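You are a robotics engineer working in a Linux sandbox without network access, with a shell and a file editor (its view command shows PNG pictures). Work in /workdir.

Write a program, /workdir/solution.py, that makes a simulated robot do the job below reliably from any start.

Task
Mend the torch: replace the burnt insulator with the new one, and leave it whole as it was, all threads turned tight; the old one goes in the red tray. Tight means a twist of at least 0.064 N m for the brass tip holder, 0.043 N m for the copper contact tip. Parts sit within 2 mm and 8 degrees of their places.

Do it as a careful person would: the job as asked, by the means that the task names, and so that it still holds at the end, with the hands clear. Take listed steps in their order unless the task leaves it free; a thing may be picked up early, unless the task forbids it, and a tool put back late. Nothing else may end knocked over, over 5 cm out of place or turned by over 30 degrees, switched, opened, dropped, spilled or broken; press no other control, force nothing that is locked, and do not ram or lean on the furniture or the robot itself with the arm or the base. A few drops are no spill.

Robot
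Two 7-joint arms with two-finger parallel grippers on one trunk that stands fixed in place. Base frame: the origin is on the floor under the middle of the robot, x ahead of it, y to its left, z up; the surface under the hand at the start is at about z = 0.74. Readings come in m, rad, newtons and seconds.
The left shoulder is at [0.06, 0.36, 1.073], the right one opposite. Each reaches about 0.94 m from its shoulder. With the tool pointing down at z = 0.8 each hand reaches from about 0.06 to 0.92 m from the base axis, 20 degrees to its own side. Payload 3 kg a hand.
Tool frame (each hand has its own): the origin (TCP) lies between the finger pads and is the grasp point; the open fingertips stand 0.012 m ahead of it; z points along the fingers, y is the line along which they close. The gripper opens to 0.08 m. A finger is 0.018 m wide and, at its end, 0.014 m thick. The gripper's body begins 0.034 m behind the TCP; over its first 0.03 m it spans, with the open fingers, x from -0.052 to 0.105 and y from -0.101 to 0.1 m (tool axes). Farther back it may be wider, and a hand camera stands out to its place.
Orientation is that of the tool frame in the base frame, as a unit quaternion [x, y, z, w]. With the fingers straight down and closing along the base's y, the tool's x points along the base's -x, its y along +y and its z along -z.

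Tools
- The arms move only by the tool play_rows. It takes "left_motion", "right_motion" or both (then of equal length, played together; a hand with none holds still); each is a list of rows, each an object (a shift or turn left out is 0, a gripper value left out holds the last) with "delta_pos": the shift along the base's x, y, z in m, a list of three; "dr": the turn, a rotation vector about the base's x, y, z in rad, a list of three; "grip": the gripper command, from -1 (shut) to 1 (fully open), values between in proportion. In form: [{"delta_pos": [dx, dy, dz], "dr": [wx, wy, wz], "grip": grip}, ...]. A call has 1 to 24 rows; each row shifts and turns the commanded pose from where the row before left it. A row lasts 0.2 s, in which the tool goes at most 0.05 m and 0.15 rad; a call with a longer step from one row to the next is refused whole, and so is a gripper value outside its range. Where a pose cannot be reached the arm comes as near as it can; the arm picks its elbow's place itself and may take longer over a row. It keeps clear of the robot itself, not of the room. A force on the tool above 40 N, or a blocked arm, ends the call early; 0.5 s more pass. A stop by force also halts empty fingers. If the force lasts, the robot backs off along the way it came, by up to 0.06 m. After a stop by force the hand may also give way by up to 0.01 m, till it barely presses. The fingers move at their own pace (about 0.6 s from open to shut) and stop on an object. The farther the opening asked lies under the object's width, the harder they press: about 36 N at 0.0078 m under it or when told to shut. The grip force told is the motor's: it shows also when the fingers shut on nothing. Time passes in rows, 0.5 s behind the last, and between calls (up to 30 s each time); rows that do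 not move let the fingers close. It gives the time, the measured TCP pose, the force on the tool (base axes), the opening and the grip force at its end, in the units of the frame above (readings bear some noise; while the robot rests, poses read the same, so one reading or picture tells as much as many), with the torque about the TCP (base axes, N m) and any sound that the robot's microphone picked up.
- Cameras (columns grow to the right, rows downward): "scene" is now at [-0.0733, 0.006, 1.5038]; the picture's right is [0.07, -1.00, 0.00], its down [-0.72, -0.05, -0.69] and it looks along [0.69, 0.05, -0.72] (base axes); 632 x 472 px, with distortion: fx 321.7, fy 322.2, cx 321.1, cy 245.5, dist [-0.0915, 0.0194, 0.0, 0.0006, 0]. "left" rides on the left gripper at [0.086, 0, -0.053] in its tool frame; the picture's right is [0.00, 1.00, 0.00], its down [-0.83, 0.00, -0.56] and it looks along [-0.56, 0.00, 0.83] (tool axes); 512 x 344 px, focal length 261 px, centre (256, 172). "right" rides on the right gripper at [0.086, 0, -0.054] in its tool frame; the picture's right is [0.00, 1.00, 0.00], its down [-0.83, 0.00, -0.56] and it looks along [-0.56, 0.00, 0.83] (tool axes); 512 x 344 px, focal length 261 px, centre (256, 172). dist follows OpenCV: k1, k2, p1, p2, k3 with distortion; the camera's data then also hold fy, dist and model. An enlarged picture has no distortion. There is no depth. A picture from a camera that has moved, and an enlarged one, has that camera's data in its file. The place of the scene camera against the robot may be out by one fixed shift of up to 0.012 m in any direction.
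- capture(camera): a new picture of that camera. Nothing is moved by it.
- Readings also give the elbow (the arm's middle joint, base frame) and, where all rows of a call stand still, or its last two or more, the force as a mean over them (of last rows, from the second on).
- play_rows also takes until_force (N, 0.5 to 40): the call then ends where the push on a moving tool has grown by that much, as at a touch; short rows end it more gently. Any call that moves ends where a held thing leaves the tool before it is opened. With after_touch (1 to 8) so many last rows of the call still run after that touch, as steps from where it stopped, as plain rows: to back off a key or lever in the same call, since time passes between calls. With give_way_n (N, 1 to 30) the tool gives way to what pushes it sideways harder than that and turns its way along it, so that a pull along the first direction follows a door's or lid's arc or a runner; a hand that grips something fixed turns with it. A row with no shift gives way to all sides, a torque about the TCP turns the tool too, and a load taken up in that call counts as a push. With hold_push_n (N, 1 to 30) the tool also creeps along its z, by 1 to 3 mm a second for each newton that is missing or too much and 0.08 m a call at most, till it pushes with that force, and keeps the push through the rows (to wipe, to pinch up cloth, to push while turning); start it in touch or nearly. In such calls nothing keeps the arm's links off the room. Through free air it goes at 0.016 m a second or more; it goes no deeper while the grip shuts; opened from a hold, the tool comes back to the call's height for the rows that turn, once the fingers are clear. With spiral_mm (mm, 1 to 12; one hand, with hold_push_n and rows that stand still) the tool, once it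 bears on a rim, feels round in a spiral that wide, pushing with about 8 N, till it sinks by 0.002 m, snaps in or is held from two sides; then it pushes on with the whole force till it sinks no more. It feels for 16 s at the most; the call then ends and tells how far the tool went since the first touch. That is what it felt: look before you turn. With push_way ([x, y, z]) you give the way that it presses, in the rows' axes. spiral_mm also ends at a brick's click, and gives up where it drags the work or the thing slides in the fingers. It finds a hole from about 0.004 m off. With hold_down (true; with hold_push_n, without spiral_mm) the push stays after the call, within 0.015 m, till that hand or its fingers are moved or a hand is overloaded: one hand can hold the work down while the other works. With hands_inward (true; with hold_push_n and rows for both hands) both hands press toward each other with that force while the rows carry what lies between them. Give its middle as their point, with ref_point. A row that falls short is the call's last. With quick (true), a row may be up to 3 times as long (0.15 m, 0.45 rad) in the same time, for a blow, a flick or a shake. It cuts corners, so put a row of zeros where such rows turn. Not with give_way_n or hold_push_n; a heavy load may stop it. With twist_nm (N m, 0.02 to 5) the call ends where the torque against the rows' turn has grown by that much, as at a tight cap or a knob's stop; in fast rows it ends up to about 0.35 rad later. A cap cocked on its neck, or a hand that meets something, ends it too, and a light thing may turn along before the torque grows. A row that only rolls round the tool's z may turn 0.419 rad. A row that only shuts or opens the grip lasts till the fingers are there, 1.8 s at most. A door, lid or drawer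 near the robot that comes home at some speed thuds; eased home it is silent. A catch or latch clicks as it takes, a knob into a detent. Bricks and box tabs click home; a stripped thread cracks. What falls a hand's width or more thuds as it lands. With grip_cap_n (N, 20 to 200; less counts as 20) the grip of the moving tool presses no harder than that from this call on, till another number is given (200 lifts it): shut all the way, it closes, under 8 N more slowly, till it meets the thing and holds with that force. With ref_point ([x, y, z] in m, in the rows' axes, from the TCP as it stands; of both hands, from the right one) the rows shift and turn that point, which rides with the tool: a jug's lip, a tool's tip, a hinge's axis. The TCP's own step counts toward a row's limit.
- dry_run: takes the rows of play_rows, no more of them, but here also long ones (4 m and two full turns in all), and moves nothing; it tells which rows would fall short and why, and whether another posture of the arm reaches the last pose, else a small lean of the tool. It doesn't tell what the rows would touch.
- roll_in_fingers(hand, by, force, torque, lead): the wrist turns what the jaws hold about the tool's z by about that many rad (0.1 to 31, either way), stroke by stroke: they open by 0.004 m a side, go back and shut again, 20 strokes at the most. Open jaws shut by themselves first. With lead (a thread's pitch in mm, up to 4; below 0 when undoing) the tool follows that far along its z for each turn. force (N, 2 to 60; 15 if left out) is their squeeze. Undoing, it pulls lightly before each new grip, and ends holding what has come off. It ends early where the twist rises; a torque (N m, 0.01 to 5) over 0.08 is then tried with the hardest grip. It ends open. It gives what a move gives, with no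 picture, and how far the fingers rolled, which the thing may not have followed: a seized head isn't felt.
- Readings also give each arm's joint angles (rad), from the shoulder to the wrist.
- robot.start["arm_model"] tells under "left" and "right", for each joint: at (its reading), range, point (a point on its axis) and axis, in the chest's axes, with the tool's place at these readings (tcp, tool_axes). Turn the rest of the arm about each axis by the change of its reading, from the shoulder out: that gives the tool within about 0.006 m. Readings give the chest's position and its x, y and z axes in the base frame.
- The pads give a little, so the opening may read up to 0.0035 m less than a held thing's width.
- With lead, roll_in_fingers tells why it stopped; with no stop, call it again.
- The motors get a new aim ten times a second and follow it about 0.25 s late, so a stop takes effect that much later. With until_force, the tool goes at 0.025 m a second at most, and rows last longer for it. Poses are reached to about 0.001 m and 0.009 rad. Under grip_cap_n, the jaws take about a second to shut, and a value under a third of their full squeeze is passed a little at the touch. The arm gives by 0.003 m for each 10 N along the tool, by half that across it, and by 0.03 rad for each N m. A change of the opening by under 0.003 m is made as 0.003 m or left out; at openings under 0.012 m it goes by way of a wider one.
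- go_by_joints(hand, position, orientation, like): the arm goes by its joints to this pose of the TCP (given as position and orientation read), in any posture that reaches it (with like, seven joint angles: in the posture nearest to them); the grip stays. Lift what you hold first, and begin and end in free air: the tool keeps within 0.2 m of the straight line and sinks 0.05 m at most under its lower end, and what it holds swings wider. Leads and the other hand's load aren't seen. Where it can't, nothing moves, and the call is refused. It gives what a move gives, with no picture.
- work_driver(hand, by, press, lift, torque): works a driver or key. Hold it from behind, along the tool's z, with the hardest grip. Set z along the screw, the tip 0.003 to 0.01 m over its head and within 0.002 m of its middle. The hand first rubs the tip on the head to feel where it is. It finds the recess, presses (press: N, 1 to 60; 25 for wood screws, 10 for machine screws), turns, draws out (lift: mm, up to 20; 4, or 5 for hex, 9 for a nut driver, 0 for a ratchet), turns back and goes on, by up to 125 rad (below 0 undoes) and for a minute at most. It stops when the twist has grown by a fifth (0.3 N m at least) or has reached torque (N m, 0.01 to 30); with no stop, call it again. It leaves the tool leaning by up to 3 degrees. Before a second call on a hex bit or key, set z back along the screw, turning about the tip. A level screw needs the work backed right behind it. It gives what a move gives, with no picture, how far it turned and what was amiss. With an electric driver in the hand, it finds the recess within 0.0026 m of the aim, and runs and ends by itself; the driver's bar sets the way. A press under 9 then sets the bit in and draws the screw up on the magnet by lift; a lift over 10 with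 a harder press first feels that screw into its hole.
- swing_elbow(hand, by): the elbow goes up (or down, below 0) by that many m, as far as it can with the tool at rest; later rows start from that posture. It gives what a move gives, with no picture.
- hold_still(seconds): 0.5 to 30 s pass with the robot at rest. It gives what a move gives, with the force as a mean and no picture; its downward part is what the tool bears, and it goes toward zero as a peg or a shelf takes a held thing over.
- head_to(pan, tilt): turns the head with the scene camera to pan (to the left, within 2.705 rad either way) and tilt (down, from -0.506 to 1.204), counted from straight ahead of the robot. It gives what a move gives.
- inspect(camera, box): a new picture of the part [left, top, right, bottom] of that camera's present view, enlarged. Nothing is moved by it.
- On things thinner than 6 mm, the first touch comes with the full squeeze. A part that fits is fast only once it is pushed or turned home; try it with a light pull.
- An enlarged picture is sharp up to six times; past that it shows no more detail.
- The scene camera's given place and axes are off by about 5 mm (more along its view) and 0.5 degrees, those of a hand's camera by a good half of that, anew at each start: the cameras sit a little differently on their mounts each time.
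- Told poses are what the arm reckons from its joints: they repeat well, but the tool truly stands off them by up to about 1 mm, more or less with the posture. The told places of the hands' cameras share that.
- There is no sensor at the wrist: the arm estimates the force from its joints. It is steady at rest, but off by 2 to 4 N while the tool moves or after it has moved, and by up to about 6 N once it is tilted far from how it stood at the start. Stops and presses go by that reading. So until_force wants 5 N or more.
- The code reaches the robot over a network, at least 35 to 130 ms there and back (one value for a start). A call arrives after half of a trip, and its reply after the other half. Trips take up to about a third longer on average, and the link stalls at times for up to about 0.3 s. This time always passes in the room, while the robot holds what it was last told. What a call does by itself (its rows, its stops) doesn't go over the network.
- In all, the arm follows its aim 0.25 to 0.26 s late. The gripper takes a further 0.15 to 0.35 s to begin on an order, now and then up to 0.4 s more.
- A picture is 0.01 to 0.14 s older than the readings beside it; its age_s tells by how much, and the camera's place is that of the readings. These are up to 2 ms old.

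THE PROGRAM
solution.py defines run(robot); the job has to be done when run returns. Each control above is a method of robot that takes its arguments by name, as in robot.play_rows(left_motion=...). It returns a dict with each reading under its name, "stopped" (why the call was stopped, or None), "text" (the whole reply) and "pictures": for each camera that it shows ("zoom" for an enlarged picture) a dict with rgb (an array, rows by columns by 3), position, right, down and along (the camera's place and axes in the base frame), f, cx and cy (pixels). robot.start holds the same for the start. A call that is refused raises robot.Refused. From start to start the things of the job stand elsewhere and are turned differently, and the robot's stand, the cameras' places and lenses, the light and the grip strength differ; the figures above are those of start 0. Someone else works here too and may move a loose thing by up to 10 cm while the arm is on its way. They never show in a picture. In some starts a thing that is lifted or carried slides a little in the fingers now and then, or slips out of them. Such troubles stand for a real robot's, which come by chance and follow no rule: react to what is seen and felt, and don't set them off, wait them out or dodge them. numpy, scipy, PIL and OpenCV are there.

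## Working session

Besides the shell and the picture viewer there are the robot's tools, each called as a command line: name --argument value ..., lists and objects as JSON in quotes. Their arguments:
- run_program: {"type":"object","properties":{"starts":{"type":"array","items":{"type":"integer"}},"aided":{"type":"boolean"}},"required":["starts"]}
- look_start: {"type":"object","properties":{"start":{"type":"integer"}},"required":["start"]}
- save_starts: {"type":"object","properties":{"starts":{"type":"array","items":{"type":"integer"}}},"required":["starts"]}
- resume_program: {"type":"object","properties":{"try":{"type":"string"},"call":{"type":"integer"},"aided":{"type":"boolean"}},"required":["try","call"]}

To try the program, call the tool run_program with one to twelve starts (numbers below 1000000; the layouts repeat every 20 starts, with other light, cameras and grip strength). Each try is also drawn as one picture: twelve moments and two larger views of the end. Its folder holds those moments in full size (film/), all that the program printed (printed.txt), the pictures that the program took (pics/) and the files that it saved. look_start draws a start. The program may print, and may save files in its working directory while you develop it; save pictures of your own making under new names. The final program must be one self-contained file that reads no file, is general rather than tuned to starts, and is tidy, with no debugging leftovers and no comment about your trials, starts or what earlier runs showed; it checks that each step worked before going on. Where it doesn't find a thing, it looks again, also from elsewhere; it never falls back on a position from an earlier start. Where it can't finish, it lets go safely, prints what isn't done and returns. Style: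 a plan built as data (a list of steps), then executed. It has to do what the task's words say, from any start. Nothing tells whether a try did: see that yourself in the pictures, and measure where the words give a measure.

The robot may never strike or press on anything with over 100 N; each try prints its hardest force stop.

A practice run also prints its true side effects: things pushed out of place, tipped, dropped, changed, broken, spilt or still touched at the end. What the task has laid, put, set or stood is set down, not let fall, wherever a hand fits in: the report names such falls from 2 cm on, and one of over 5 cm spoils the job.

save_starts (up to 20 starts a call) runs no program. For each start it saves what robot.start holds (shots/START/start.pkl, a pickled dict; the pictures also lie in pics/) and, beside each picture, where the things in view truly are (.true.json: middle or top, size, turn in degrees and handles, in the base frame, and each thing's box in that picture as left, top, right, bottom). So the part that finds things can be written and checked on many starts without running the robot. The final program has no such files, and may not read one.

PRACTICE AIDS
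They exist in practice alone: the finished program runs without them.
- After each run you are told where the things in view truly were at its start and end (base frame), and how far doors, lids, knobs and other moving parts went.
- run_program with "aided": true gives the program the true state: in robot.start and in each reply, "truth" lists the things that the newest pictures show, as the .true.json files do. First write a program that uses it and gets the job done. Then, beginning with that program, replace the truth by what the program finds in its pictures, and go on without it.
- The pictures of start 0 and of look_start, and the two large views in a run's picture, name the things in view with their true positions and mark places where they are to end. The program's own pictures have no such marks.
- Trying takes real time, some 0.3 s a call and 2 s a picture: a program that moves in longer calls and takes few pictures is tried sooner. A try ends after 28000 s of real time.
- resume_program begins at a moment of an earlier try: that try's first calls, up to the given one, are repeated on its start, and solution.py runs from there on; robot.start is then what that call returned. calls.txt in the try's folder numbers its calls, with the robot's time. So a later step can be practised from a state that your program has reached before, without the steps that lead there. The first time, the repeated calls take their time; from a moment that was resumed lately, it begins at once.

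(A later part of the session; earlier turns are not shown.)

```bash
cd /workdir; echo --- 8; grep -A16 "lift off the diffuser" runs/025_start8/log.txt | cut -c1-140; echo --- 9; grep -A9 "pull off" runs/025_start9/log.txt | cut -c1-160; sed -n '76,90p' runs/025_start9/calls.txt | tr '\n' ';'; echo; echo --- 10; grep -A20 "fit the new" runs/025_start10/log.txt | tail -14 | cut -c1-140; echo --- 13; grep -B6 SLIP runs/025_start13/log.txt | cut -c1-140
```

```text
--- 8
== [180] t=255.0 lift off the diffuser
[185] sight diffus @[549.4 20.3 898.5] err=[-0.6 0.3 0.5] tilt=0 yaw=-90.0 match=0.65 tint=0.02 moved=[ 0. 0. -9.83]
   [196] heard: thud
   [196] STOP stopped in row 5 (left hand): the held thing left the tool; the commanded pose is now the measured one
[197] SLIP why=the white gas diffuser has left the left hand
[203] sight diffus @[429.9 100.5 740.3] err=[-0.1 0.5 0.3] tilt=0 yaw=-16.0 match=0.66 tint=0.02 moved=[-0.27 -0.06 0. ]
[210] sight diffus @[429.8 100.2 740.3] err=[-0.2 0.2 0.3] tilt=0 yaw=-16.0 match=0.64 tint=0.06 moved=[-0.08 -0.25 0. ]
[213] sight diffus @[429.3 100.5 740.3] err=[-0.7 0.5 0.3] tilt=0 yaw=-16.0 match=0.6 tint=0.08 moved=[-0.5 0.23 0. ]
[213] cross diffus @[429.8 100.5 740.1] moved=[ 0.5 -0.01 -0.19]
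[216] sight diffus @[428.9 100.6 740.3] err=[-1.1 0.6 0.3] tilt=0 yaw=-16.0 match=0.5 tint=0.11 moved=[-0.87 0.1 0. ]
   [223] heard: thud
   [223] STOP stopped in row 11 (left hand): the held thing left the tool; the commanded pose is now the measured one
[224] SLIP why=the white gas diffuser has left the left hand
[230] sight diffus @[429.6 100.5 740.3] err=[-0.4 0.5 0.3] tilt=0 yaw=23.0 match=0.66 tint=0.03 moved=[-0.84 -0.37 0. ]
[238] sight diffus @[429.6 100.8 740.3] err=[-0.4 0.8 0.3] tilt=0 yaw=23.0 match=0.64 tint=0.24 moved=[0.03 0.25 0. ]
[241] sight diffus @[429.1 100.5 740.3] err=[-0.9 0.5 0.3] tilt=0 yaw=23.0 match=0.6 tint=0.15 moved=[-0.55 -0.3 0. ]
[241] cross diffus @[429.6 100.5 739.7] moved=[ 0.55 -0.01 -0.57]
--- 9
== [65] t=89.5 pull off the nozzle
[69] sight nozzle @[550.3 120.2 850.7] err=[0.3 0.2 0.7] tilt=0 yaw=-90.0 match=0.54 tint=0.18 moved=[ 0. 0. -13.2]
   [76] heard: pop
   [79] heard: thud
   [79] STOP stopped in row 11 (left hand): the held thing left the tool; the commanded pose is now the measured one
[80] SLIP why=the silver nozzle has left the left hand
[85] sight nozzle @[393.4 509.1 740.4] err=[-28.6 -61.9 34.4] tilt=90 yaw=176.0 match=0.06 tint=0.18 moved=[-11.64 -25.1 0. ]
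[87] sight nozzle @[409.6 511.4 740.4] err=[-12.4 -59.6 34.4] tilt=90 yaw=176.0 match=0.05 tint=0.18 moved=[-12.65 -15.53 0. ]
[89] sight nozzle @[631.3 87.9 740.4] err=[ 209.3 -483.1 34.4] tilt=90 yaw=176.0 match=0.1 tint=0.62 moved=[-10.16 14.54 0. ]
[91] sight nozzle @[657.3 91.8 740.4] err=[ 235.3 -479.2 34.4] tilt=90 yaw=176.0 match=0.11 tint=0.51 moved=[ -9.51 -15.41 0. ]
76 111.4 s play_rows;77 112.6 s play_rows;78 113.9 s play_rows;79 116.7 s play_rows;80 117.7 s play_rows;81 118.9 s play_rows;82 121.3 s play_rows;83 121.5 s capture;84 124.2 s play_rows;85 124.4 s inspect;86 125.5 s play_rows;87 125.7 s inspect;88 129.3 s play_rows;89 129.4 s inspect;90 130.8 s play_rows;
--- 10
[359] down insula @[600.2 -30.2 867.8] short=-0.2 force=[-1.7 0.5 5.4]
[363] sight insula @[600.2 -29.9 868.6] err=[-0.8 0.1 0.6] tilt=0 yaw=8.0 match=0.16 tint=0.12 moved=[ 0. 0. -2.42]
[365] sight insula @[600.2 -29.9 867.9] err=[-0.8 0.1 -0.1] tilt=0 yaw=8.0 match=0.25 tint=0.28 moved=[ 0. 0. -3.13]
[366] SLIP why=the new insulator is not in its seat
[372] sight insula @[600.2 -29.9 869.6] err=[-0.8 0.1 1.6] tilt=0 yaw=8.0 match=0.25 tint=0.11 moved=[ 0. 0. -11.44]
[385] sight insula @[600.2 -29.9 868.1] err=[0.2 0.1 0.1] tilt=0 yaw=4.0 match=0.31 tint=0.11 moved=[ 0. 0. -12.86]
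[396] down insula @[599.9 -29.9 868.5] short=0.54 force=[ 0.6 -0.8 -0.2]
[400] sight insula @[600.2 -29.9 868.6] err=[0.2 0.1 0.6] tilt=0 yaw=3.0 match=0.16 tint=0.12 moved=[ 0. 0. -2.39]
[402] sight insula @[600.2 -29.9 868.1] err=[0.2 0.1 0.1] tilt=0 yaw=3.0 match=0.41 tint=0.27 moved=[ 0. 0. -2.96]
[403] SLIP why=the new insulator is not in its seat
[408] sight insula @[600.2 -29.9 868.4] err=[0.2 0.1 0.4] tilt=0 yaw=3.0 match=0.37 tint=0.11 moved=[ 0. 0. -12.62]
[421] sight insula @[600.2 -29.9 868.8] err=[0.2 0.1 0.8] tilt=0 yaw=3.0 match=0.25 tint=0.11 moved=[ 0. 0. -12.18]
[430] down insula @[600.3 -29.6 868.8] short=0.82 force=[ 0.5 -1.8 0. ]
[434] sight insula @[600.2 -29.9 868. ] err=[ 0.2 0.1 -0. ] tilt=0 yaw=-1.0 match=0.14 tint=0.14 moved=[ 0. 0. -3.04]
--- 13
[388] sight ring @[398.3 68.7 740.8] err=[0.3 0.7 0.8] tilt=0 yaw=-165.0 match=0.61 tint=0.12 moved=[-0.08 0.39 0. ]
[395] in hand ring @[550.2 -77.4 909.4] err=[0.2 1.6 1.4] tilt=0 yaw=-165.0 match=0.48 moved=[0.83 0.29 0. ]
[397] probe ring @[550.2 -79.3 892.1] moved=[-0.09 -0.33 -2.7 ] force=[ 1.1 0.5 -0.1]
[401] down ring @[550.8 -79.6 881.1] short=0.3 force=[-0.7 -0.8 1. ]
[405] sight ring @[550.3 -79. 880.4] err=[1.3 1. 0.4] tilt=0 yaw=-165.0 match=0.21 tint=0.08 moved=[ 0. 0. -3.4]
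[407] sight ring @[550.3 -79. 881.2] err=[1.3 1. 1.2] tilt=0 yaw=-165.0 match=0.4 tint=0.22 moved=[ 0. 0. -2.57]
[408] SLIP why=the blue spacer ring is not in its seat
```

```bash
cd /workdir && wc -l src/* && cat src/a_parts.py src/b_vision.py
```

```text
   91 src/a_parts.py
  226 src/b_vision.py
  265 src/c_arm.py
  200 src/d_bench.py
  623 src/e_job.py
   90 src/z_dev.py
 1495 total
"""Mend a MIG torch: strip its head, swap the burnt insulator, build it up again.

The torch stands upright in a stand. Each hand first calibrates its camera on the
nozzle's mouth, which also gives the torch's axis as that arm reckons it. Parts are
then located by fitting the edges of their known shapes to enlarged pictures.
The job itself is the list PLAN at the end of the file. Units: m, rad, N.
"""

import math
from dataclasses import dataclass

import cv2
import numpy as np
from scipy.optimize import least_squares, minimize
from scipy.spatial.transform import Rotation

MM = 1e-3
DEG = math.pi / 180
UP = np.array([0.0, 0.0, 1.0])
AHEAD = np.array([1.0, 0.0, 0.0])
LEFT = np.array([0.0, 1.0, 0.0])

ROUGH_TABLE = 0.74      # height of the table top, until it has been measured
MOUTH = 0.204           # the nozzle's mouth over the table
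STUD_TOP = 0.154        # the end of the threaded stud over the table
BLOCK_TOP = 0.012       # the wooden block that takes the contact tip
TIP_SHANK = 0.006       # how deep the tip stands in it
TRAY_FLOOR = 0.004
TRAY_RIM = 0.025
THREAD_TURNS = 4.0      # both threads, from the first bite to the seat
FINGERTIP = 0.012       # how far the fingers stand out beyond the TCP


class Trouble(Exception):
    """A step cannot be finished."""


class Slipped(Trouble):
    """A part is not where it was thought to be; it has to be found and taken anew."""


# ---------------------------------------------------------------- the parts

@dataclass(frozen=True)
class Part:
    """A turned part. Shapes are lists of (height over the foot, radius) in mm."""
    name: str
    outside: tuple
    bore: tuple             # edges of the hole, as seen from the top
    seat: float             # its foot over the table when it sits on the torch
    grip: float             # the TCP over its foot when it is held
    width: float            # between the jaws
    tint: tuple             # log(red/green), log(blue/green), less those of the table
    hexagon: tuple = ()     # from, to, across flats
    pitch: float = 0.0
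    either_way_up: bool = False

    @property
    def height(self):
        return self.outside[-1][0] * MM

    @property
    def radius(self):
        return max(r for _, r in self.outside) * MM


def sleeve(name, height, bore, seat, grip, tint):
    """One of the chamfered rings that slide onto the torch."""
    outside = ((0, 8.4), (0.6, 9), (height - 0.6, 9), (height, 8.4))
    hole = ((0.6, bore), (height - 0.6, bore), (height, bore + 0.6))
    return Part(name, outside, hole, seat, grip, 0.018, tint, either_way_up=True)


BURNT = sleeve("burnt insulator", 12, 4.35, 0.128, 0.014, (0.48, 0.06))
NEW = sleeve("new insulator", 12, 4.35, 0.128, 0.014, (-0.72, -0.45))
SPACER = sleeve("blue spacer ring", 8, 4.35, 0.140, 0.0135, (-0.52, 0.92))
DIFFUSER = sleeve("white gas diffuser", 20, 5.85, 0.158, 0.016, (0.24, 0.12))
HOLDER = Part("brass tip holder", ((0, 8), (10, 8), (10, 5.5), (29.1, 5.5), (30, 4.65)),
              ((30, 3.15),), 0.148, 0.0135, 0.0175, (0.55, -0.9),
              hexagon=(0, 10, 16), pitch=1.25 * MM)
TIP = Part("copper contact tip",
           ((0, 2.0), (0.7, 2.7), (6, 2.7), (6, 6), (18, 6), (18, 5.2), (24, 5.2), (30, 2.5)),
           ((30, 0.7),), 0.172, 0.0195, 0.0125, (0.95, -0.55),
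           hexagon=(6, 18, 12), pitch=1.0 * MM)
NOZZLE = Part("silver nozzle", ((0, 12.5), (72, 12.5), (94, 9.97)), ((94, 7.93),),
              0.110, 0.068, 0.025, (0.17, 0.03))

TINT_STAND = (-0.25, 0.85)
TINT_TRAY = (1.5, -0.05)
TINT_BLOCK = (0.5, -0.38)
TINT_SHADOW = (0.12, -0.17)


# ---------------------------------------------------------------- pictures

def unit(vector):
    return vector / np.linalg.norm(vector, axis=-1, keepdims=True)


def turned(axis, angle):
    return Rotation.from_rotvec(axis * angle).as_matrix()


def at_height(place, z):
    return np.array([place[0], place[1], z])


def apart(a, b):
    """Distance along the table."""
    return math.hypot(a[0] - b[0], a[1] - b[1])


def sample(image, pixels):
    """Values of an image at an (m, n, 2) array of pixels; zero outside it."""
    return cv2.remap(image, pixels.astype(np.float32), None, cv2.INTER_LINEAR)


class View:
    """A picture and its camera; mount is the camera's shift and turn off its told place."""

    def __init__(self, picture, mount=np.zeros(6)):
        self.picture = picture
        told = np.column_stack([picture["right"], picture["down"], picture["along"]])
        self.eye = np.asarray(picture["position"]) + told @ mount[:3]
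        self.axes = told @ Rotation.from_rotvec(mount[3:]).as_matrix()
        self.focal = np.array([picture["f"], picture.get("fy", picture["f"])])
        self.centre = np.array([picture["cx"], picture["cy"]]) - 0.5
        self.size = np.array(picture["rgb"].shape[1::-1])
        self.lens = picture.get("dist")
        self.gradients = {}

    def pixel(self, points):
        local = (points - self.eye) @ self.axes
        flat = local[..., :2] / np.maximum(local[..., 2:], 1e-3)
        if self.lens is not None:
            r2 = np.minimum((flat ** 2).sum(-1, keepdims=True), 4.0)
            flat = flat * (1 + self.lens[0] * r2 + self.lens[1] * r2 ** 2)
        return flat * self.focal + self.centre

    def shows(self, points):
        pixels = self.pixel(points)
        return ((pixels > 2) & (pixels < self.size - 3)).all(-1)

    def box_round(self, point, half_width):
        """The part of the picture that shows half_width on each side of a point."""
        half = self.focal[0] * half_width / max((point - self.eye) @ self.axes[:, 2], 0.01)
        half = np.clip(half / self.size[0], 1 / 12, 1 / 2) * self.size
        middle = np.clip(self.pixel(point), half, self.size - half)
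        return [int(round(value)) for value in (*(middle - half), *(middle + half))]

    def behind(self, points, z):
        """Where the lines of sight through some points meet the height z."""
        return self.eye + (points - self.eye) * (z - self.eye[2]) / (points[..., 2:] - self.eye[2])

    def tints(self):
        """Log colour ratios, which hardly change with the light."""
        light = np.log(cv2.GaussianBlur(self.picture["rgb"].astype(np.float32), (0, 0), 0.8) + 8)
        return np.dstack([light[..., 0] - light[..., 1], light[..., 2] - light[..., 1]])

    def table_tint(self):
        tints = self.tints()
        green = (tints < -0.06).all(-1)
        if green.sum() < 500:
            raise Trouble("the table is not in view")
        return np.median(tints[green], axis=0)

    def gradient(self, blur):
        if blur not in self.gradients:
            light = cv2.GaussianBlur(np.log(self.picture["rgb"].astype(np.float32) + 20), (0, 0), blur)
            dx, dy = (cv2.Sobel(light, -1, *way) * (0.31 * blur) for way in ((1, 0), (0, 1)))
            self.gradients[blur] = np.dstack([(dx * dx).mean(2), (dx * dy).mean(2), (dy * dy).mean(2)])
        return self.gradients[blur]

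    def edge_match(self, edges, shifts, blur):
        """For each shift, how well the picture's edges run along the given ones (up to 1)."""
        points, tangents = edges
        middle = points + shifts.mean(0)
        tx, ty = unit(self.pixel(middle + tangents * 1e-4) - self.pixel(middle) + 1e-9).T
        scores = []
        for first in range(0, len(shifts), 2000):
            pixels = self.pixel(points + shifts[first:first + 2000, None])
            xx, xy, yy = np.moveaxis(sample(self.gradient(blur), pixels), -1, 0)
            across = np.maximum(xx * ty * ty - 2 * xy * tx * ty + yy * tx * tx, 0)
            along = np.sqrt(np.maximum(xx + yy - across, 0))
            across = np.sqrt(across)
            scores.append(((across - along) / (across + 0.15)).mean(1))
        return np.concatenate(scores)


def circle(radius, height=0.0, count=48):
    """Points and tangents of a circle round the z axis."""
    angle = np.arange(count) * 2 * math.pi / count
    spoke = np.column_stack([np.cos(angle), np.sin(angle), np.zeros(count)])
    return spoke * radius + UP * height, np.cross(UP, spoke)


def segment(start, end, spacing=0.9):
    count = max(1, round(np.linalg.norm(end - start) / spacing))
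    share = (np.arange(count)[:, None] + 0.5) / count
    return start + share * (end - start), np.tile(unit(end - start), (count, 1))


def joined(edges):
    return tuple(np.vstack(column) for column in zip(*edges))


def round_edges(part, eye):
    """Rims and outlines of a part's round faces, in mm in its own frame."""
    flats = part.hexagon[2] / 2 if part.hexagon else None
    edges = [circle(r, h, max(12, round(r * 6))) for h, r in part.outside + part.bore if r != flats]
    for (h0, r0), (h1, r1) in zip(part.outside, part.outside[1:]):
        if h1 - h0 < 2 or r0 == flats:
            continue
        cosine = (r0 + (r1 - r0) / (h1 - h0) * (eye[2] - h0)) / max(math.hypot(*eye[:2]), 1e-6)
        for side in (-1, 1) if abs(cosine) < 1 else ():
            angle = math.atan2(eye[1], eye[0]) + side * math.acos(cosine)
            spoke = np.array([math.cos(angle), math.sin(angle), 0])
            edges.append(segment(spoke * r0 + UP * h0, spoke * r1 + UP * h1, max(0.9, (h1 - h0) / 30)))
    return edges


def hexagon_edges(part, spin):
    """Edges of a part's hexagon with a corner at the angle spin, in mm in its own frame."""
    low, high, flats = part.hexagon
    corners = [turned(UP, spin + k * 60 * DEG) @ AHEAD * flats / math.sqrt(3) for k in range(7)]
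    edges = []
    for a, b in zip(corners, corners[1:]):
        edges += [segment(a + UP * h, b + UP * h) for h in (low, high)]
        edges.append(segment(a + UP * low, a + UP * high))
    return edges


def outline(part, foot, attitude, eye, spin=None):
    """The edges of a part that can be seen from eye; its hexagon too, if spin is given."""
    eye = attitude.T @ (eye - foot) / MM
    edges = round_edges(part, eye) + ([] if spin is None else hexagon_edges(part, spin))
    points, tangents = joined(edges)
    steps = np.geomspace(0.3, 100, 50)[:, None]
    ray = points[:, None] + unit(eye - points)[:, None] * steps
    radius, height = np.hypot(ray[..., 0], ray[..., 1]), ray[..., 2]
    heights, radii = zip(*part.outside)
    solid = radius < np.interp(height, heights, radii, left=0, right=0) - 0.05
    solid &= radius > np.interp(height, *zip(*part.bore)) + 0.05
    seen = ~solid.any(1)
    return foot + points[seen] @ attitude.T * MM, tangents[seen] @ attitude.T


def best_shift(view, edges, ways, reach):
    """The shift, up to reach along each of ways, that lays edges best on the picture.

    Returns the shift and the match. A way along the line of sight may be longer than a unit.
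    """
    ways = np.array(ways)
    pixel = np.linalg.norm(edges[0].mean(0) - view.eye) / view.focal[0]
    ticks = [np.linspace(-r, r, 2 * math.ceil(r / (2.5 * pixel)) + 1) for r in np.broadcast_to(reach, len(ways))]
    grid = np.stack(np.meshgrid(*ticks), -1).reshape(-1, len(ways))
    scores = view.edge_match(edges, grid @ ways, 2.5)
    results = []
    for _ in range(3):
        seed = grid[scores.argmax()]
        scores[np.linalg.norm(grid - seed, axis=1) < 4 * pixel] = -1
        simplex = np.vstack([np.zeros(len(ways)), 1.5 * np.eye(len(ways))])
        best = minimize(lambda x: -view.edge_match(edges, (seed + x * pixel)[None] @ ways, 1.5)[0], simplex[0],
                        method="Nelder-Mead", options={"initial_simplex": simplex, "xatol": 0.05})
        results.append((-best.fun, (seed + best.x * pixel) @ ways))
    match, shift = max(results, key=lambda result: result[0])
    return shift, match


def fit_part(view, part, foot, ways, reach, attitude=np.eye(3)):
    """Where a part's foot is, within reach of a guess, and how well its edges match there."""
    match = 0.0
    for near in (reach, np.minimum(reach, 0.3 * MM)):
        points, tangents = outline(part, foot, attitude, view.eye)
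        shown = view.shows(points)
        if shown.sum() < 20:
            return foot, 0.0
        shift, match = best_shift(view, (points[shown], tangents[shown]), ways, near)
        foot = foot + shift
    return foot, match


def crossing(sightings):
    """Where some (eye, point) lines of sight meet. Bearings count far more than elevations."""
    normal, right = np.zeros((3, 3)), np.zeros(3)
    for eye, point in sightings:
        level = unit(np.cross(point - eye, UP))
        steep = unit(np.cross(level, point - eye))
        weights = np.outer(level, level) + 0.02 * np.outer(steep, steep)
        normal, right = normal + weights, right + weights @ point
    return np.linalg.solve(normal, right)


def fit_spin(view, part, foot, attitude=np.eye(3)):
    """The angle (0 to 60 degrees) at which a part's hexagon has a corner."""
    spins = np.arange(60) * DEG
    matches = [view.edge_match(outline(part, foot, attitude, view.eye, spin), np.zeros((1, 3)), 2.5)[0]
               for spin in spins]
    return spins[np.argmax(matches)]


def fit_circles(view, centre, radii, ways, reach):
    """Where the middle of some level, concentric circles is, and how well they match."""
    points, tangents = joined([circle(radius) for radius in radii])
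    shift, match = best_shift(view, (centre + points, tangents), ways, reach)
    return centre + shift, match


def tint_of(view, part, foot, attitude=np.eye(3)):
    """The colour on the side of a part that faces the camera."""
    heights = np.linspace(0.2, 0.8, 7) * part.height / MM
    rings = [circle(np.interp(h, *zip(*part.outside)) * MM, h * MM, 24) for h in heights]
    points, tangents = joined(rings)
    points, normals = foot + points @ attitude.T, np.cross(tangents, UP) @ attitude.T
    facing = (normals * unit(view.eye - points)).sum(1)
    chosen = points[facing > 0.6 * facing.max()]
    return np.median(sample(view.tints(), view.pixel(chosen)[None])[0], axis=0)
```

```bash
cd /workdir && cat src/c_arm.py src/d_bench.py
```

```text
# ---------------------------------------------------------------- the arms

FINGERS_DOWN = np.diag([-1.0, 1.0, -1.0])
LENS_PLACE = np.array([0.086, 0.0, -0.0535])
LENS_AXES = np.array([[0.0, -0.8264, -0.563], [1.0, 0.0, 0.0], [0.0, -0.563, 0.8264]])
STILL = {"delta_pos": [0.0, 0.0, 0.0]}


def attitude_of(yaw, tilt=0.0):
    """The tool's axes. At yaw 0 its camera looks ahead; a tilt above 0 raises the camera."""
    return turned(UP, yaw) @ FINGERS_DOWN @ turned(LEFT, tilt)


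class Head:
    """The scene camera."""

    def __init__(self, robot):
        self.robot = robot
        self.view = View(robot.start["pictures"]["scene"])

    def look(self, point=None, half_width=0.03):
        """A picture, enlarged round a point if one is given."""
        if point is None:
            self.view = View(self.robot.capture(camera="scene")["pictures"]["scene"])
            return self.view
        box = self.view.box_round(point, half_width)
        return View(self.robot.inspect(camera="scene", box=box)["pictures"]["zoom"])


class Arm:
    """One arm with its hand camera. It keeps account of the pose that it was told to take."""

    def __init__(self, robot, side, readings):
        self.robot, self.side, self.readings = robot, side, readings
        self.sign = 1 if side == "left" else -1
        self.shoulder = np.array([0.06, 0.36 * self.sign, 1.073])
        self.home = np.array([0.33, 0.48 * self.sign, 1.13])
        self.aim, self.aim_axes = self.position, self.attitude
        self.yaw = math.atan2(-self.aim_axes[0, 1], self.aim_axes[1, 1])
        self.tilt = 0.0
        self.lens = robot.start["pictures"][side]
        self.tint = None                # the table's colour in this camera
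        self.mount = np.zeros(6)
        self.lens_place, self.lens_axes = LENS_PLACE, LENS_AXES
        self.axis = None                # where the torch's axis meets the table
        self.held = None
        self.snapped = False
        self.offset = None              # the held part's foot in the tool frame
        self.apparent = None            # where that foot seemed to be in the picture when it was gripped

    @property
    def position(self):
        return np.array(self.readings[self.side + "_position"])

    @property
    def attitude(self):
        return Rotation.from_quat(self.readings[self.side + "_orientation"]).as_matrix()

    @property
    def force(self):
        return np.array(self.readings[self.side + "_contact_force"])

    @property
    def opening(self):
        return self.readings[self.side + "_opening"]

    @property
    def foot(self):
        """Where the foot of the held part is."""
        return self.position + self.attitude @ self.offset

    def reaches(self, place):
        return 0.25 < apart(place, self.shoulder) < 0.77

    def yaw_range(self, place):
        """The yaws that the last joint allows over a place."""
        bearing = math.atan2(place[1] - self.shoulder[1], place[0] - self.shoulder[0])
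        return sorted(self.sign * limit + 0.5 * bearing for limit in (-200 * DEG, 65 * DEG))

    def play(self, rows, **options):
        """Plays rows; returns why they were cut short, or None."""
        stopped = None
        for first in range(0, len(rows), 24):
            reply = self.robot.play_rows(**{self.side + "_motion": rows[first:first + 24]}, **options)
            self.readings.update(reply)
            self.snapped |= "heard: snap" in reply["text"]
            stopped = reply["stopped"]
            if stopped:
                break
        return stopped

    def check_hold(self, stopped=None):
        """Raises Slipped if the held part has left the jaws."""
        if self.held and stopped:
            self.play([STILL] * 2)
        if self.held and abs(self.opening - self.held.width) > 0.004:
            part, self.held = self.held, None
            self.aim, self.aim_axes = self.position, self.attitude
            raise Slipped(f"the {part.name} has left the {self.side} hand")

    def move(self, place, yaw=None, tilt=None, step=0.04, rest=0, **options):
        """Commands a straight move; returns why it was cut short, or None."""
        yaw, tilt = self.yaw if yaw is None else yaw, self.tilt if tilt is None else tilt
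        start, shift = self.aim, place - self.aim
        swing = abs(yaw - self.yaw) + abs(tilt - self.tilt)
        count = max(1, math.ceil(np.linalg.norm(shift) / step - 0.01), math.ceil(swing / 0.13))
        rows, axes = [], self.aim_axes
        for share in np.arange(1, count + 1) / count:
            goal = attitude_of(self.yaw + share * (yaw - self.yaw), self.tilt + share * (tilt - self.tilt))
            turn = Rotation.from_matrix(goal @ axes.T).as_rotvec()
            turn *= min(1.0, 0.148 / max(np.linalg.norm(turn), 1e-9))
            rows.append({"delta_pos": (shift / count).tolist(), "dr": turn.tolist()})
            axes = Rotation.from_rotvec(turn).as_matrix() @ axes
        stopped = self.play(rows + [STILL] * rest, **options)
        self.aim, self.aim_axes = np.array(place), axes
        if stopped and swing:
            self.take_stock(yaw)
        elif stopped:
            way = unit(shift + 1e-12)
            self.aim = start + way * ((self.position - start) @ way)
        else:
            self.yaw, self.tilt = yaw, tilt
        self.check_hold(stopped)
        return stopped

    def take_stock(self, yaw):
        """Takes the measured pose for the commanded one, on the way to a yaw."""
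        self.aim, self.aim_axes = self.position, self.attitude
        middle = (self.yaw + yaw) / 2
        off = math.atan2(-self.aim_axes[0, 1], self.aim_axes[1, 1]) - middle
        self.yaw = middle + (off + math.pi) % (2 * math.pi) - math.pi
        self.tilt = math.atan2(self.aim_axes[2, 0], -self.aim_axes[2, 2])

    def go(self, place, yaw=None, tilt=None, step=0.04, within=0.0012):
        """Moves through free air and makes sure of having arrived."""
        for attempt in range(5):
            stopped = self.move(place, yaw, tilt, step, rest=1)
            if stopped:
                raise Trouble(f"the {self.side} arm was stopped: {stopped}")
            off = self.position - self.aim
            skew = Rotation.from_matrix(self.attitude @ self.aim_axes.T).as_rotvec()
            far = np.linalg.norm(off) > 0.0012 or np.linalg.norm(skew) > 0.012
            # Small errors are mostly the joints' friction, so only a share of them is believed.
            share = 1.0 if far else 0.35
            self.aim = self.aim + share * off
            self.aim_axes = Rotation.from_rotvec(share * skew).as_matrix() @ self.aim_axes
            if not far and (np.linalg.norm(off) < within or attempt > 1):
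                return
        raise Trouble(f"the {self.side} arm cannot reach {np.round(place, 3)}")

    def rise(self, z):
        if self.aim[2] < z - 0.002:
            self.go(at_height(self.aim, z), step=0.03)

    def feel_down(self, place, force=5.0, step=0.0015):
        """Lowers the tool toward a place until something bears it; returns the height reached."""
        reached = math.inf
        # A stop may be mere noise in the force, so it counts only once it comes twice.
        while self.move(place, step=step, until_force=force) and self.position[2] < reached - 0.0007:
            reached = self.position[2]
        return self.position[2]

    def line_up(self, foot, within):
        """Brings the held part's foot to a place from above, anew until the joints' friction lets it hit."""
        aim = foot - self.attitude @ self.offset
        for attempt in range(12):
            rows = [{"delta_pos": (aim + UP * 0.004 - self.aim).tolist()}] + [{"delta_pos": [0, 0, -0.002]}] * 2
            stopped = self.play(rows + [STILL])
            self.aim = aim
            self.check_hold(stopped)
            if apart(self.foot, foot) < within * (1 + attempt / 12):
                return
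            aim = aim - at_height(self.foot - foot, 0) * 0.7

    def roll(self, angle):
        """Turns about the upright tool's axis, anticlockwise from above, following a held part's thread."""
        climb = self.held.pitch * angle / (2 * math.pi) if self.held else 0.0
        count = max(1, math.ceil(abs(angle) / 0.35))
        stopped = self.play([{"delta_pos": [0, 0, climb / count], "dr": [0, 0, angle / count]}] * count)
        self.check_hold(stopped)
        if stopped:
            self.take_stock(self.yaw + angle)
            raise Trouble(f"the {self.side} wrist was stopped: {stopped}")
        self.aim, self.aim_axes = self.aim + UP * climb, turned(UP, angle) @ self.aim_axes
        self.yaw += angle

    def open(self, width):
        """Opens the jaws to a width; by way of a wider one if they stick."""
        for wanted in (width, 0.06, width, 0.08, width):
            self.play([{"grip": wanted / 0.04 - 1}])
            if abs(self.opening - width) < 0.0035:
                self.held = None
                return
        raise Trouble(f"the {self.side} hand does not open")

    def shut_on(self, part, foot, apparent=None):
        self.offset = self.attitude.T @ (foot - self.position)
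        self.apparent = self.offset if apparent is None else self.attitude.T @ (apparent - self.position)
        self.play([{"grip": -1.0}])
        self.play([STILL])
        self.held = part
        self.check_hold()

    def look(self, point=None, half_width=0.03):
        """A picture from the hand, enlarged round a point if one is given."""
        if point is None:
            return View(self.robot.capture(camera=self.side)["pictures"][self.side], self.mount)
        axes = self.attitude @ self.lens_axes
        camera = dict(self.lens, position=self.position + self.attitude @ self.lens_place,
                      right=axes[:, 0], down=axes[:, 1], along=axes[:, 2])
        box = View(camera, self.mount).box_round(point, half_width)
        return View(self.robot.inspect(camera=self.side, box=box)["pictures"]["zoom"], self.mount)

    def pose_in(self, view):
        """The tool's place and axes when a picture was taken."""
        told = View(view.picture)
        axes = told.axes @ self.lens_axes.T
        return told.eye - axes @ self.lens_place, axes

    def calibrate(self, mouth):
        """Finds how the camera sits on the hand by viewing the nozzle's mouth from all round."""
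        sightings, lenses = [], []
        guess = np.r_[np.zeros(6), mouth]

        def misfit(x):
            errors = [x[:3] / 0.003, x[3:6] / 0.005, (x[6:] - mouth) / 0.02]
            for picture, seen in sightings:
                view = View(picture, x[:6])
                errors.append(((x[6:] - view.eye) @ view.axes - seen) @ sight_weights(seen))
            return np.concatenate(errors)

        for back, yaw, tilt in CALIBRATION_POSES:
            yaw, tilt = -self.sign * yaw * DEG, tilt * DEG
            self.go(guess[6:] - attitude_of(yaw, tilt)[:, 2] * back, yaw, tilt)
            view = self.look(guess[6:], 0.03 if sightings else 0.06)
            ways = (view.axes[:, 0], view.axes[:, 1], 8 * unit(guess[6:] - view.eye))
            reach = (0.025, 0.01, 0.008, 0.005)[min(len(sightings), 3)]
            found, match = fit_circles(view, guess[6:], MOUTH_RADII, ways, (reach, reach, 0.0012))
            if match < 0.35:
                continue
            told = View(view.picture)
            sightings.append((view.picture, (found - view.eye) @ view.axes))
            lenses.append(self.attitude.T @ np.column_stack([told.eye - self.position, told.axes]))
            guess = least_squares(misfit, guess, x_scale=MM, loss="soft_l1", f_scale=2.0).x
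            self.mount = guess[:6]
        if len(sightings) < len(CALIBRATION_POSES) - 2 or np.median(abs(misfit(guess)[9:])) > 2.5:
            raise Trouble(f"the {self.side} camera does not get a steady view of the nozzle")
        lens = np.median(lenses, axis=0)
        self.lens_place, self.lens_axes = lens[:, 0], Rotation.from_matrix(lens[:, 1:]).as_matrix()
        self.axis = guess[6:] - UP * MOUTH
        self.go(guess[6:] + UP * 0.08, 0.0, 0.0)


def sight_weights(seen):
    """Weights for an error in a sighting, which is much surer across the line of sight than along it."""
    along = np.outer(unit(seen), unit(seen))
    return along / (0.8 * MM) + (np.eye(3) - along) / (0.12 * MM)


MOUTH_RADII = (NOZZLE.outside[-1][1] * MM, NOZZLE.bore[0][1] * MM)
CALIBRATION_POSES = (       # the TCP's distance from the mouth; yaw and tilt in degrees
    (0.13, 0, 0), (0.05, 0, 0), (0.04, 90, 0), (0.08, 180, 0), (0.03, 180, 25), (0.025, 180, 0),
    (0.0, 180, 0), (0.0, 90, 0), (0.0, 0, 0), (0.03, 0, -20), (0.03, -45, 0))


# ---------------------------------------------------------------- the bench

CELL = 0.002
CORNER = np.array([0.15, -0.6])
GRID = np.stack(np.meshgrid(*(CORNER[k] + CELL * np.arange(n) for k, n in enumerate((425, 700))),
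                            indexing="ij"), -1)

# The torch's body as a chain of balls: along its heading, to the left, top, radius.
TORCH_BODY = ((0.0, 0.0, 0.112, 0.013), (0.025, 0.0, 0.092, 0.016), (0.06, 0.0, 0.087, 0.020),
              (0.125, 0.0, 0.040, 0.020), (0.16, -0.015, 0.025, 0.012), (0.175, -0.115, 0.025, 0.012))

# The hand as boxes in the tool frame: x from, x to, half width in y, z from, z to.
HAND_BOXES = ((-0.024, 0.024, 0.102, -0.11, -0.034), (-0.054, -0.024, 0.05, -0.085, -0.036),
              (0.024, 0.11, 0.03, -0.10, -0.042), (-0.046, 0.046, 0.046, -0.2, -0.10))


def cell_of(places):
    index = np.round((np.asarray(places)[..., :2] - CORNER) / CELL).astype(int)
    index = np.clip(index, 0, np.array(GRID.shape[:2]) - 1)
    return index[..., 0], index[..., 1]


def disc(place, radius):
    return np.linalg.norm(GRID - place[:2], axis=-1) < radius


def round_kernel(radius):
    size = 2 * round(radius / CELL) + 1
    return cv2.getStructuringElement(cv2.MORPH_ELLIPSE, (size, size))


def opened(mask, radius):
    return cv2.morphologyEx(mask.astype(np.uint8), cv2.MORPH_OPEN, round_kernel(radius)) > 0


def grown(mask, radius):
    return cv2.dilate(mask.astype(np.uint8), round_kernel(radius)) > 0


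def depth_in(mask):
    """For each cell, how far it lies inside a mask."""
    return cv2.distanceTransform(mask.astype(np.uint8), cv2.DIST_L2, 5) * CELL


def blobs(mask):
    """The patches of a mask as (area, middle, own mask), the largest first."""
    count, labels, stats, middles = cv2.connectedComponentsWithStats(mask.astype(np.uint8))
    order = sorted(range(1, count), key=lambda k: -stats[k, cv2.CC_STAT_AREA])[:40]
    return [(stats[k, cv2.CC_STAT_AREA] * CELL ** 2, CORNER + middles[k][::-1] * CELL, labels == k) for k in order]


def box_points(x0, x1, y0, y1, z0, z1, spacing=0.006):
    ticks = [np.linspace(a, b, math.ceil((b - a) / spacing) + 1) for a, b in ((x0, x1), (y0, y1), (z0, z1))]
    points = np.stack(np.meshgrid(*ticks), -1).reshape(-1, 3)
    return points[(np.isin(points[:, 0], (x0, x1)) | np.isin(points[:, 1], (y0, y1)) | (points[:, 2] == z1))]


HAND_POINTS = np.vstack([box_points(x0, x1, -y, y, z0, z1, 0.009) for x0, x1, y, z0, z1 in HAND_BOXES])


def finger_points(opening):
    finger = np.vstack([box_points(-0.009, 0.009, opening / 2, opening / 2 + 0.014, -0.01, FINGERTIP, 0.004),
                        box_points(-0.014, 0.014, opening / 2, opening / 2 + 0.03, -0.034, -0.012)])
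    return np.vstack([finger, finger * [1, -1, 1]])


class TopView:
    """A picture laid flat on the plane at height z, in colours counted from the table's."""

    def __init__(self, view, z, table_tint, hand=None):
        self.view, self.z = view, z
        points = np.dstack([GRID, np.full(GRID.shape[:2], z)])
        pixels = view.pixel(points)
        self.tints = sample(view.tints() - table_tint, pixels)
        self.shown = view.shows(points)
        if hand is not None:
            self.shown &= sample(hand, pixels) == 0

    def tinted(self, tint, within):
        return self.shown & (np.linalg.norm(self.tints - tint, axis=-1) < within)

    def bare(self):
        return self.tinted((0, 0), 0.16) | self.tinted(TINT_SHADOW, 0.1)

    def clutter(self):
        return self.shown & ~self.bare()

    def cover(self, points):
        """The cells that a convex thing with these points hides."""
        mask = np.zeros(GRID.shape[:2], np.uint8)
        cells = np.column_stack(cell_of(self.view.behind(points, self.z))[::-1])
        return cv2.fillConvexPoly(mask, cv2.convexHull(cells.astype(np.int32)), 1) > 0


def body_points(part, foot, attitude=np.eye(3)):
    return foot + np.vstack([circle(r * MM, h * MM, 16)[0] for h, r in part.outside]) @ attitude.T


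def finger_mask(arm, view):
    """The pixels that the hand's own fingers, and what they hold, may hide."""
    mask = np.zeros(view.picture["rgb"].shape[:2], np.uint8)
    place, axes = arm.pose_in(view)
    inner = 0.0 if arm.held else arm.opening / 2
    for side in (1, -1):
        corners = [(x, side * y, z) for x in (-0.016, 0.016)
                   for y, z in ((inner, 0.017), (arm.opening / 2 + 0.018, 0.017), (inner, -0.04), (0.09, -0.04))]
        pixels = view.pixel(place + np.array(corners) @ axes.T)
        cv2.fillConvexPoly(mask, cv2.convexHull(pixels.astype(np.int32)), 255)
    return mask


class Bench:
    """What stands on the table and how high, for choosing where the hands and parts may go."""

    def __init__(self, axis, heading):
        self.axis, self.heading = axis, heading
        self.level = axis[2]
        self.standing = {}          # part: its foot, for the parts that stand on the table
        self.clutter = np.ones(GRID.shape[:2], bool)
        self.tray = np.zeros(GRID.shape[:2], bool)
        self.walls = np.zeros(GRID.shape[:2], bool)
        self.block = np.zeros(GRID.shape[:2], bool)

    def torch_balls(self):
        """The torch and its stand as (place, radius, top) of many balls."""
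        balls = [(self.axis, NOZZLE.radius, MOUTH)]
        for a, b in zip(TORCH_BODY, TORCH_BODY[1:]):
            for along, left, top, radius in np.linspace(a, b, 10):
                balls.append((self.axis + turned(UP, self.heading) @ [along, left, 0], radius, top))
        return balls

    def update(self, top):
        """Takes in a top view; what a part that stands there hides counts as bare table."""
        clutter, shown = top.clutter(), top.shown.copy()
        for part, foot in self.standing.items():
            if part is not TIP:
                clutter &= ~grown(top.cover(body_points(part, foot)), 0.004)
        for place, radius, height in self.torch_balls():
            shown &= ~top.cover(place + np.vstack([circle(radius + 0.004, h, 12)[0] for h in (0, height)]))
        self.clutter[shown] = opened(clutter, CELL)[shown]
        self.tray[shown] = opened(top.tinted(TINT_TRAY, 0.5), 0.012)[shown]
        beyond = GRID[..., 0] > self.axis[0] + 0.1
        self.walls = opened(self.clutter & ~grown(self.tray, 0.01), 0.04) & beyond

    def heights(self, without=None):
        """The height of everything over the table, but for one part."""
        heights = np.where(self.clutter, TRAY_RIM + 0.002, 0.0).astype(np.float32)
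        heights[depth_in(self.tray) > 0.014] = 0.0
        heights[self.clutter & grown(self.block, 0.016)] = BLOCK_TOP - 0.001
        heights += np.minimum(depth_in(self.walls) * 3, 0.3)
        for ball in self.torch_balls():
            self.stamp(heights, *ball)
        for part, foot in self.standing.items():
            if part is not without:
                self.stamp(heights, foot, part.radius, foot[2] - self.level + part.height)
        return heights

    @staticmethod
    def stamp(heights, place, radius, top):
        mask = np.zeros(heights.shape, np.uint8)
        cv2.circle(mask, tuple(int(k) for k in cell_of(place)[::-1]), math.ceil(radius / CELL), 1, -1)
        np.maximum(heights, mask * np.float32(top), out=heights)

    def clearances(self, poses, opening, without=None):
        """For each (arm, place, yaw, tilt), the room round a hand that comes down to it; below 0 for none."""
        heights = self.heights(without)
        margins = (0.0, 0.002, 0.004, 0.008, 0.014, 0.022)
        maps = [cv2.dilate(heights, round_kernel(margin)) for margin in margins]
        tool = np.vstack([HAND_POINTS, finger_points(opening)])
        forearm = box_points(0, 0.15, -0.08, 0.08, 0.145, 0.145, 0.01)
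        result = []
        for arm, place, yaw, tilt in poses:
            axes = attitude_of(yaw, tilt)
            bearing = math.atan2(*(arm.shoulder - place)[1::-1])
            wrist = forearm @ turned(UP, bearing).T - 0.145 * (UP + axes[:, 2])
            points = place + np.vstack([tool @ axes.T, wrist])
            over, cells = points[:, 2] - self.level, cell_of(points)
            free = [margin for margin, tops in zip(margins, maps) if (over > tops[cells]).all()]
            result.append(max(free, default=-1.0))
        return np.array(result)

    def in_tray(self, place):
        """Tells whether the tray lies all round a place."""
        return self.tray[cell_of(place + circle(0.02, count=24)[0])].mean() > 0.6

    def free_spot(self, part, arm, wanted):
        """The place nearest to wanted where a part can be set down and taken again."""
        heights = self.heights(part)
        room, from_tall = depth_in((heights == 0) & ~self.tray), depth_in(heights < 0.045)
        good = (room > 0.045) & (from_tall > 0.13)
        if part is NOZZLE:
            for place in (self.axis, *GRID[self.block][::20], *self.standing.values()):
                good &= ~disc(place, 0.15)
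        good &= disc(arm.shoulder, 0.74) & ~disc(arm.shoulder, 0.3)
        if not good.any():
            raise Trouble(f"there is no room to set the {part.name} down")
        places = GRID[good]
        return at_height(places[np.linalg.norm(places - wanted[:2], axis=1).argmin()], self.level)
```

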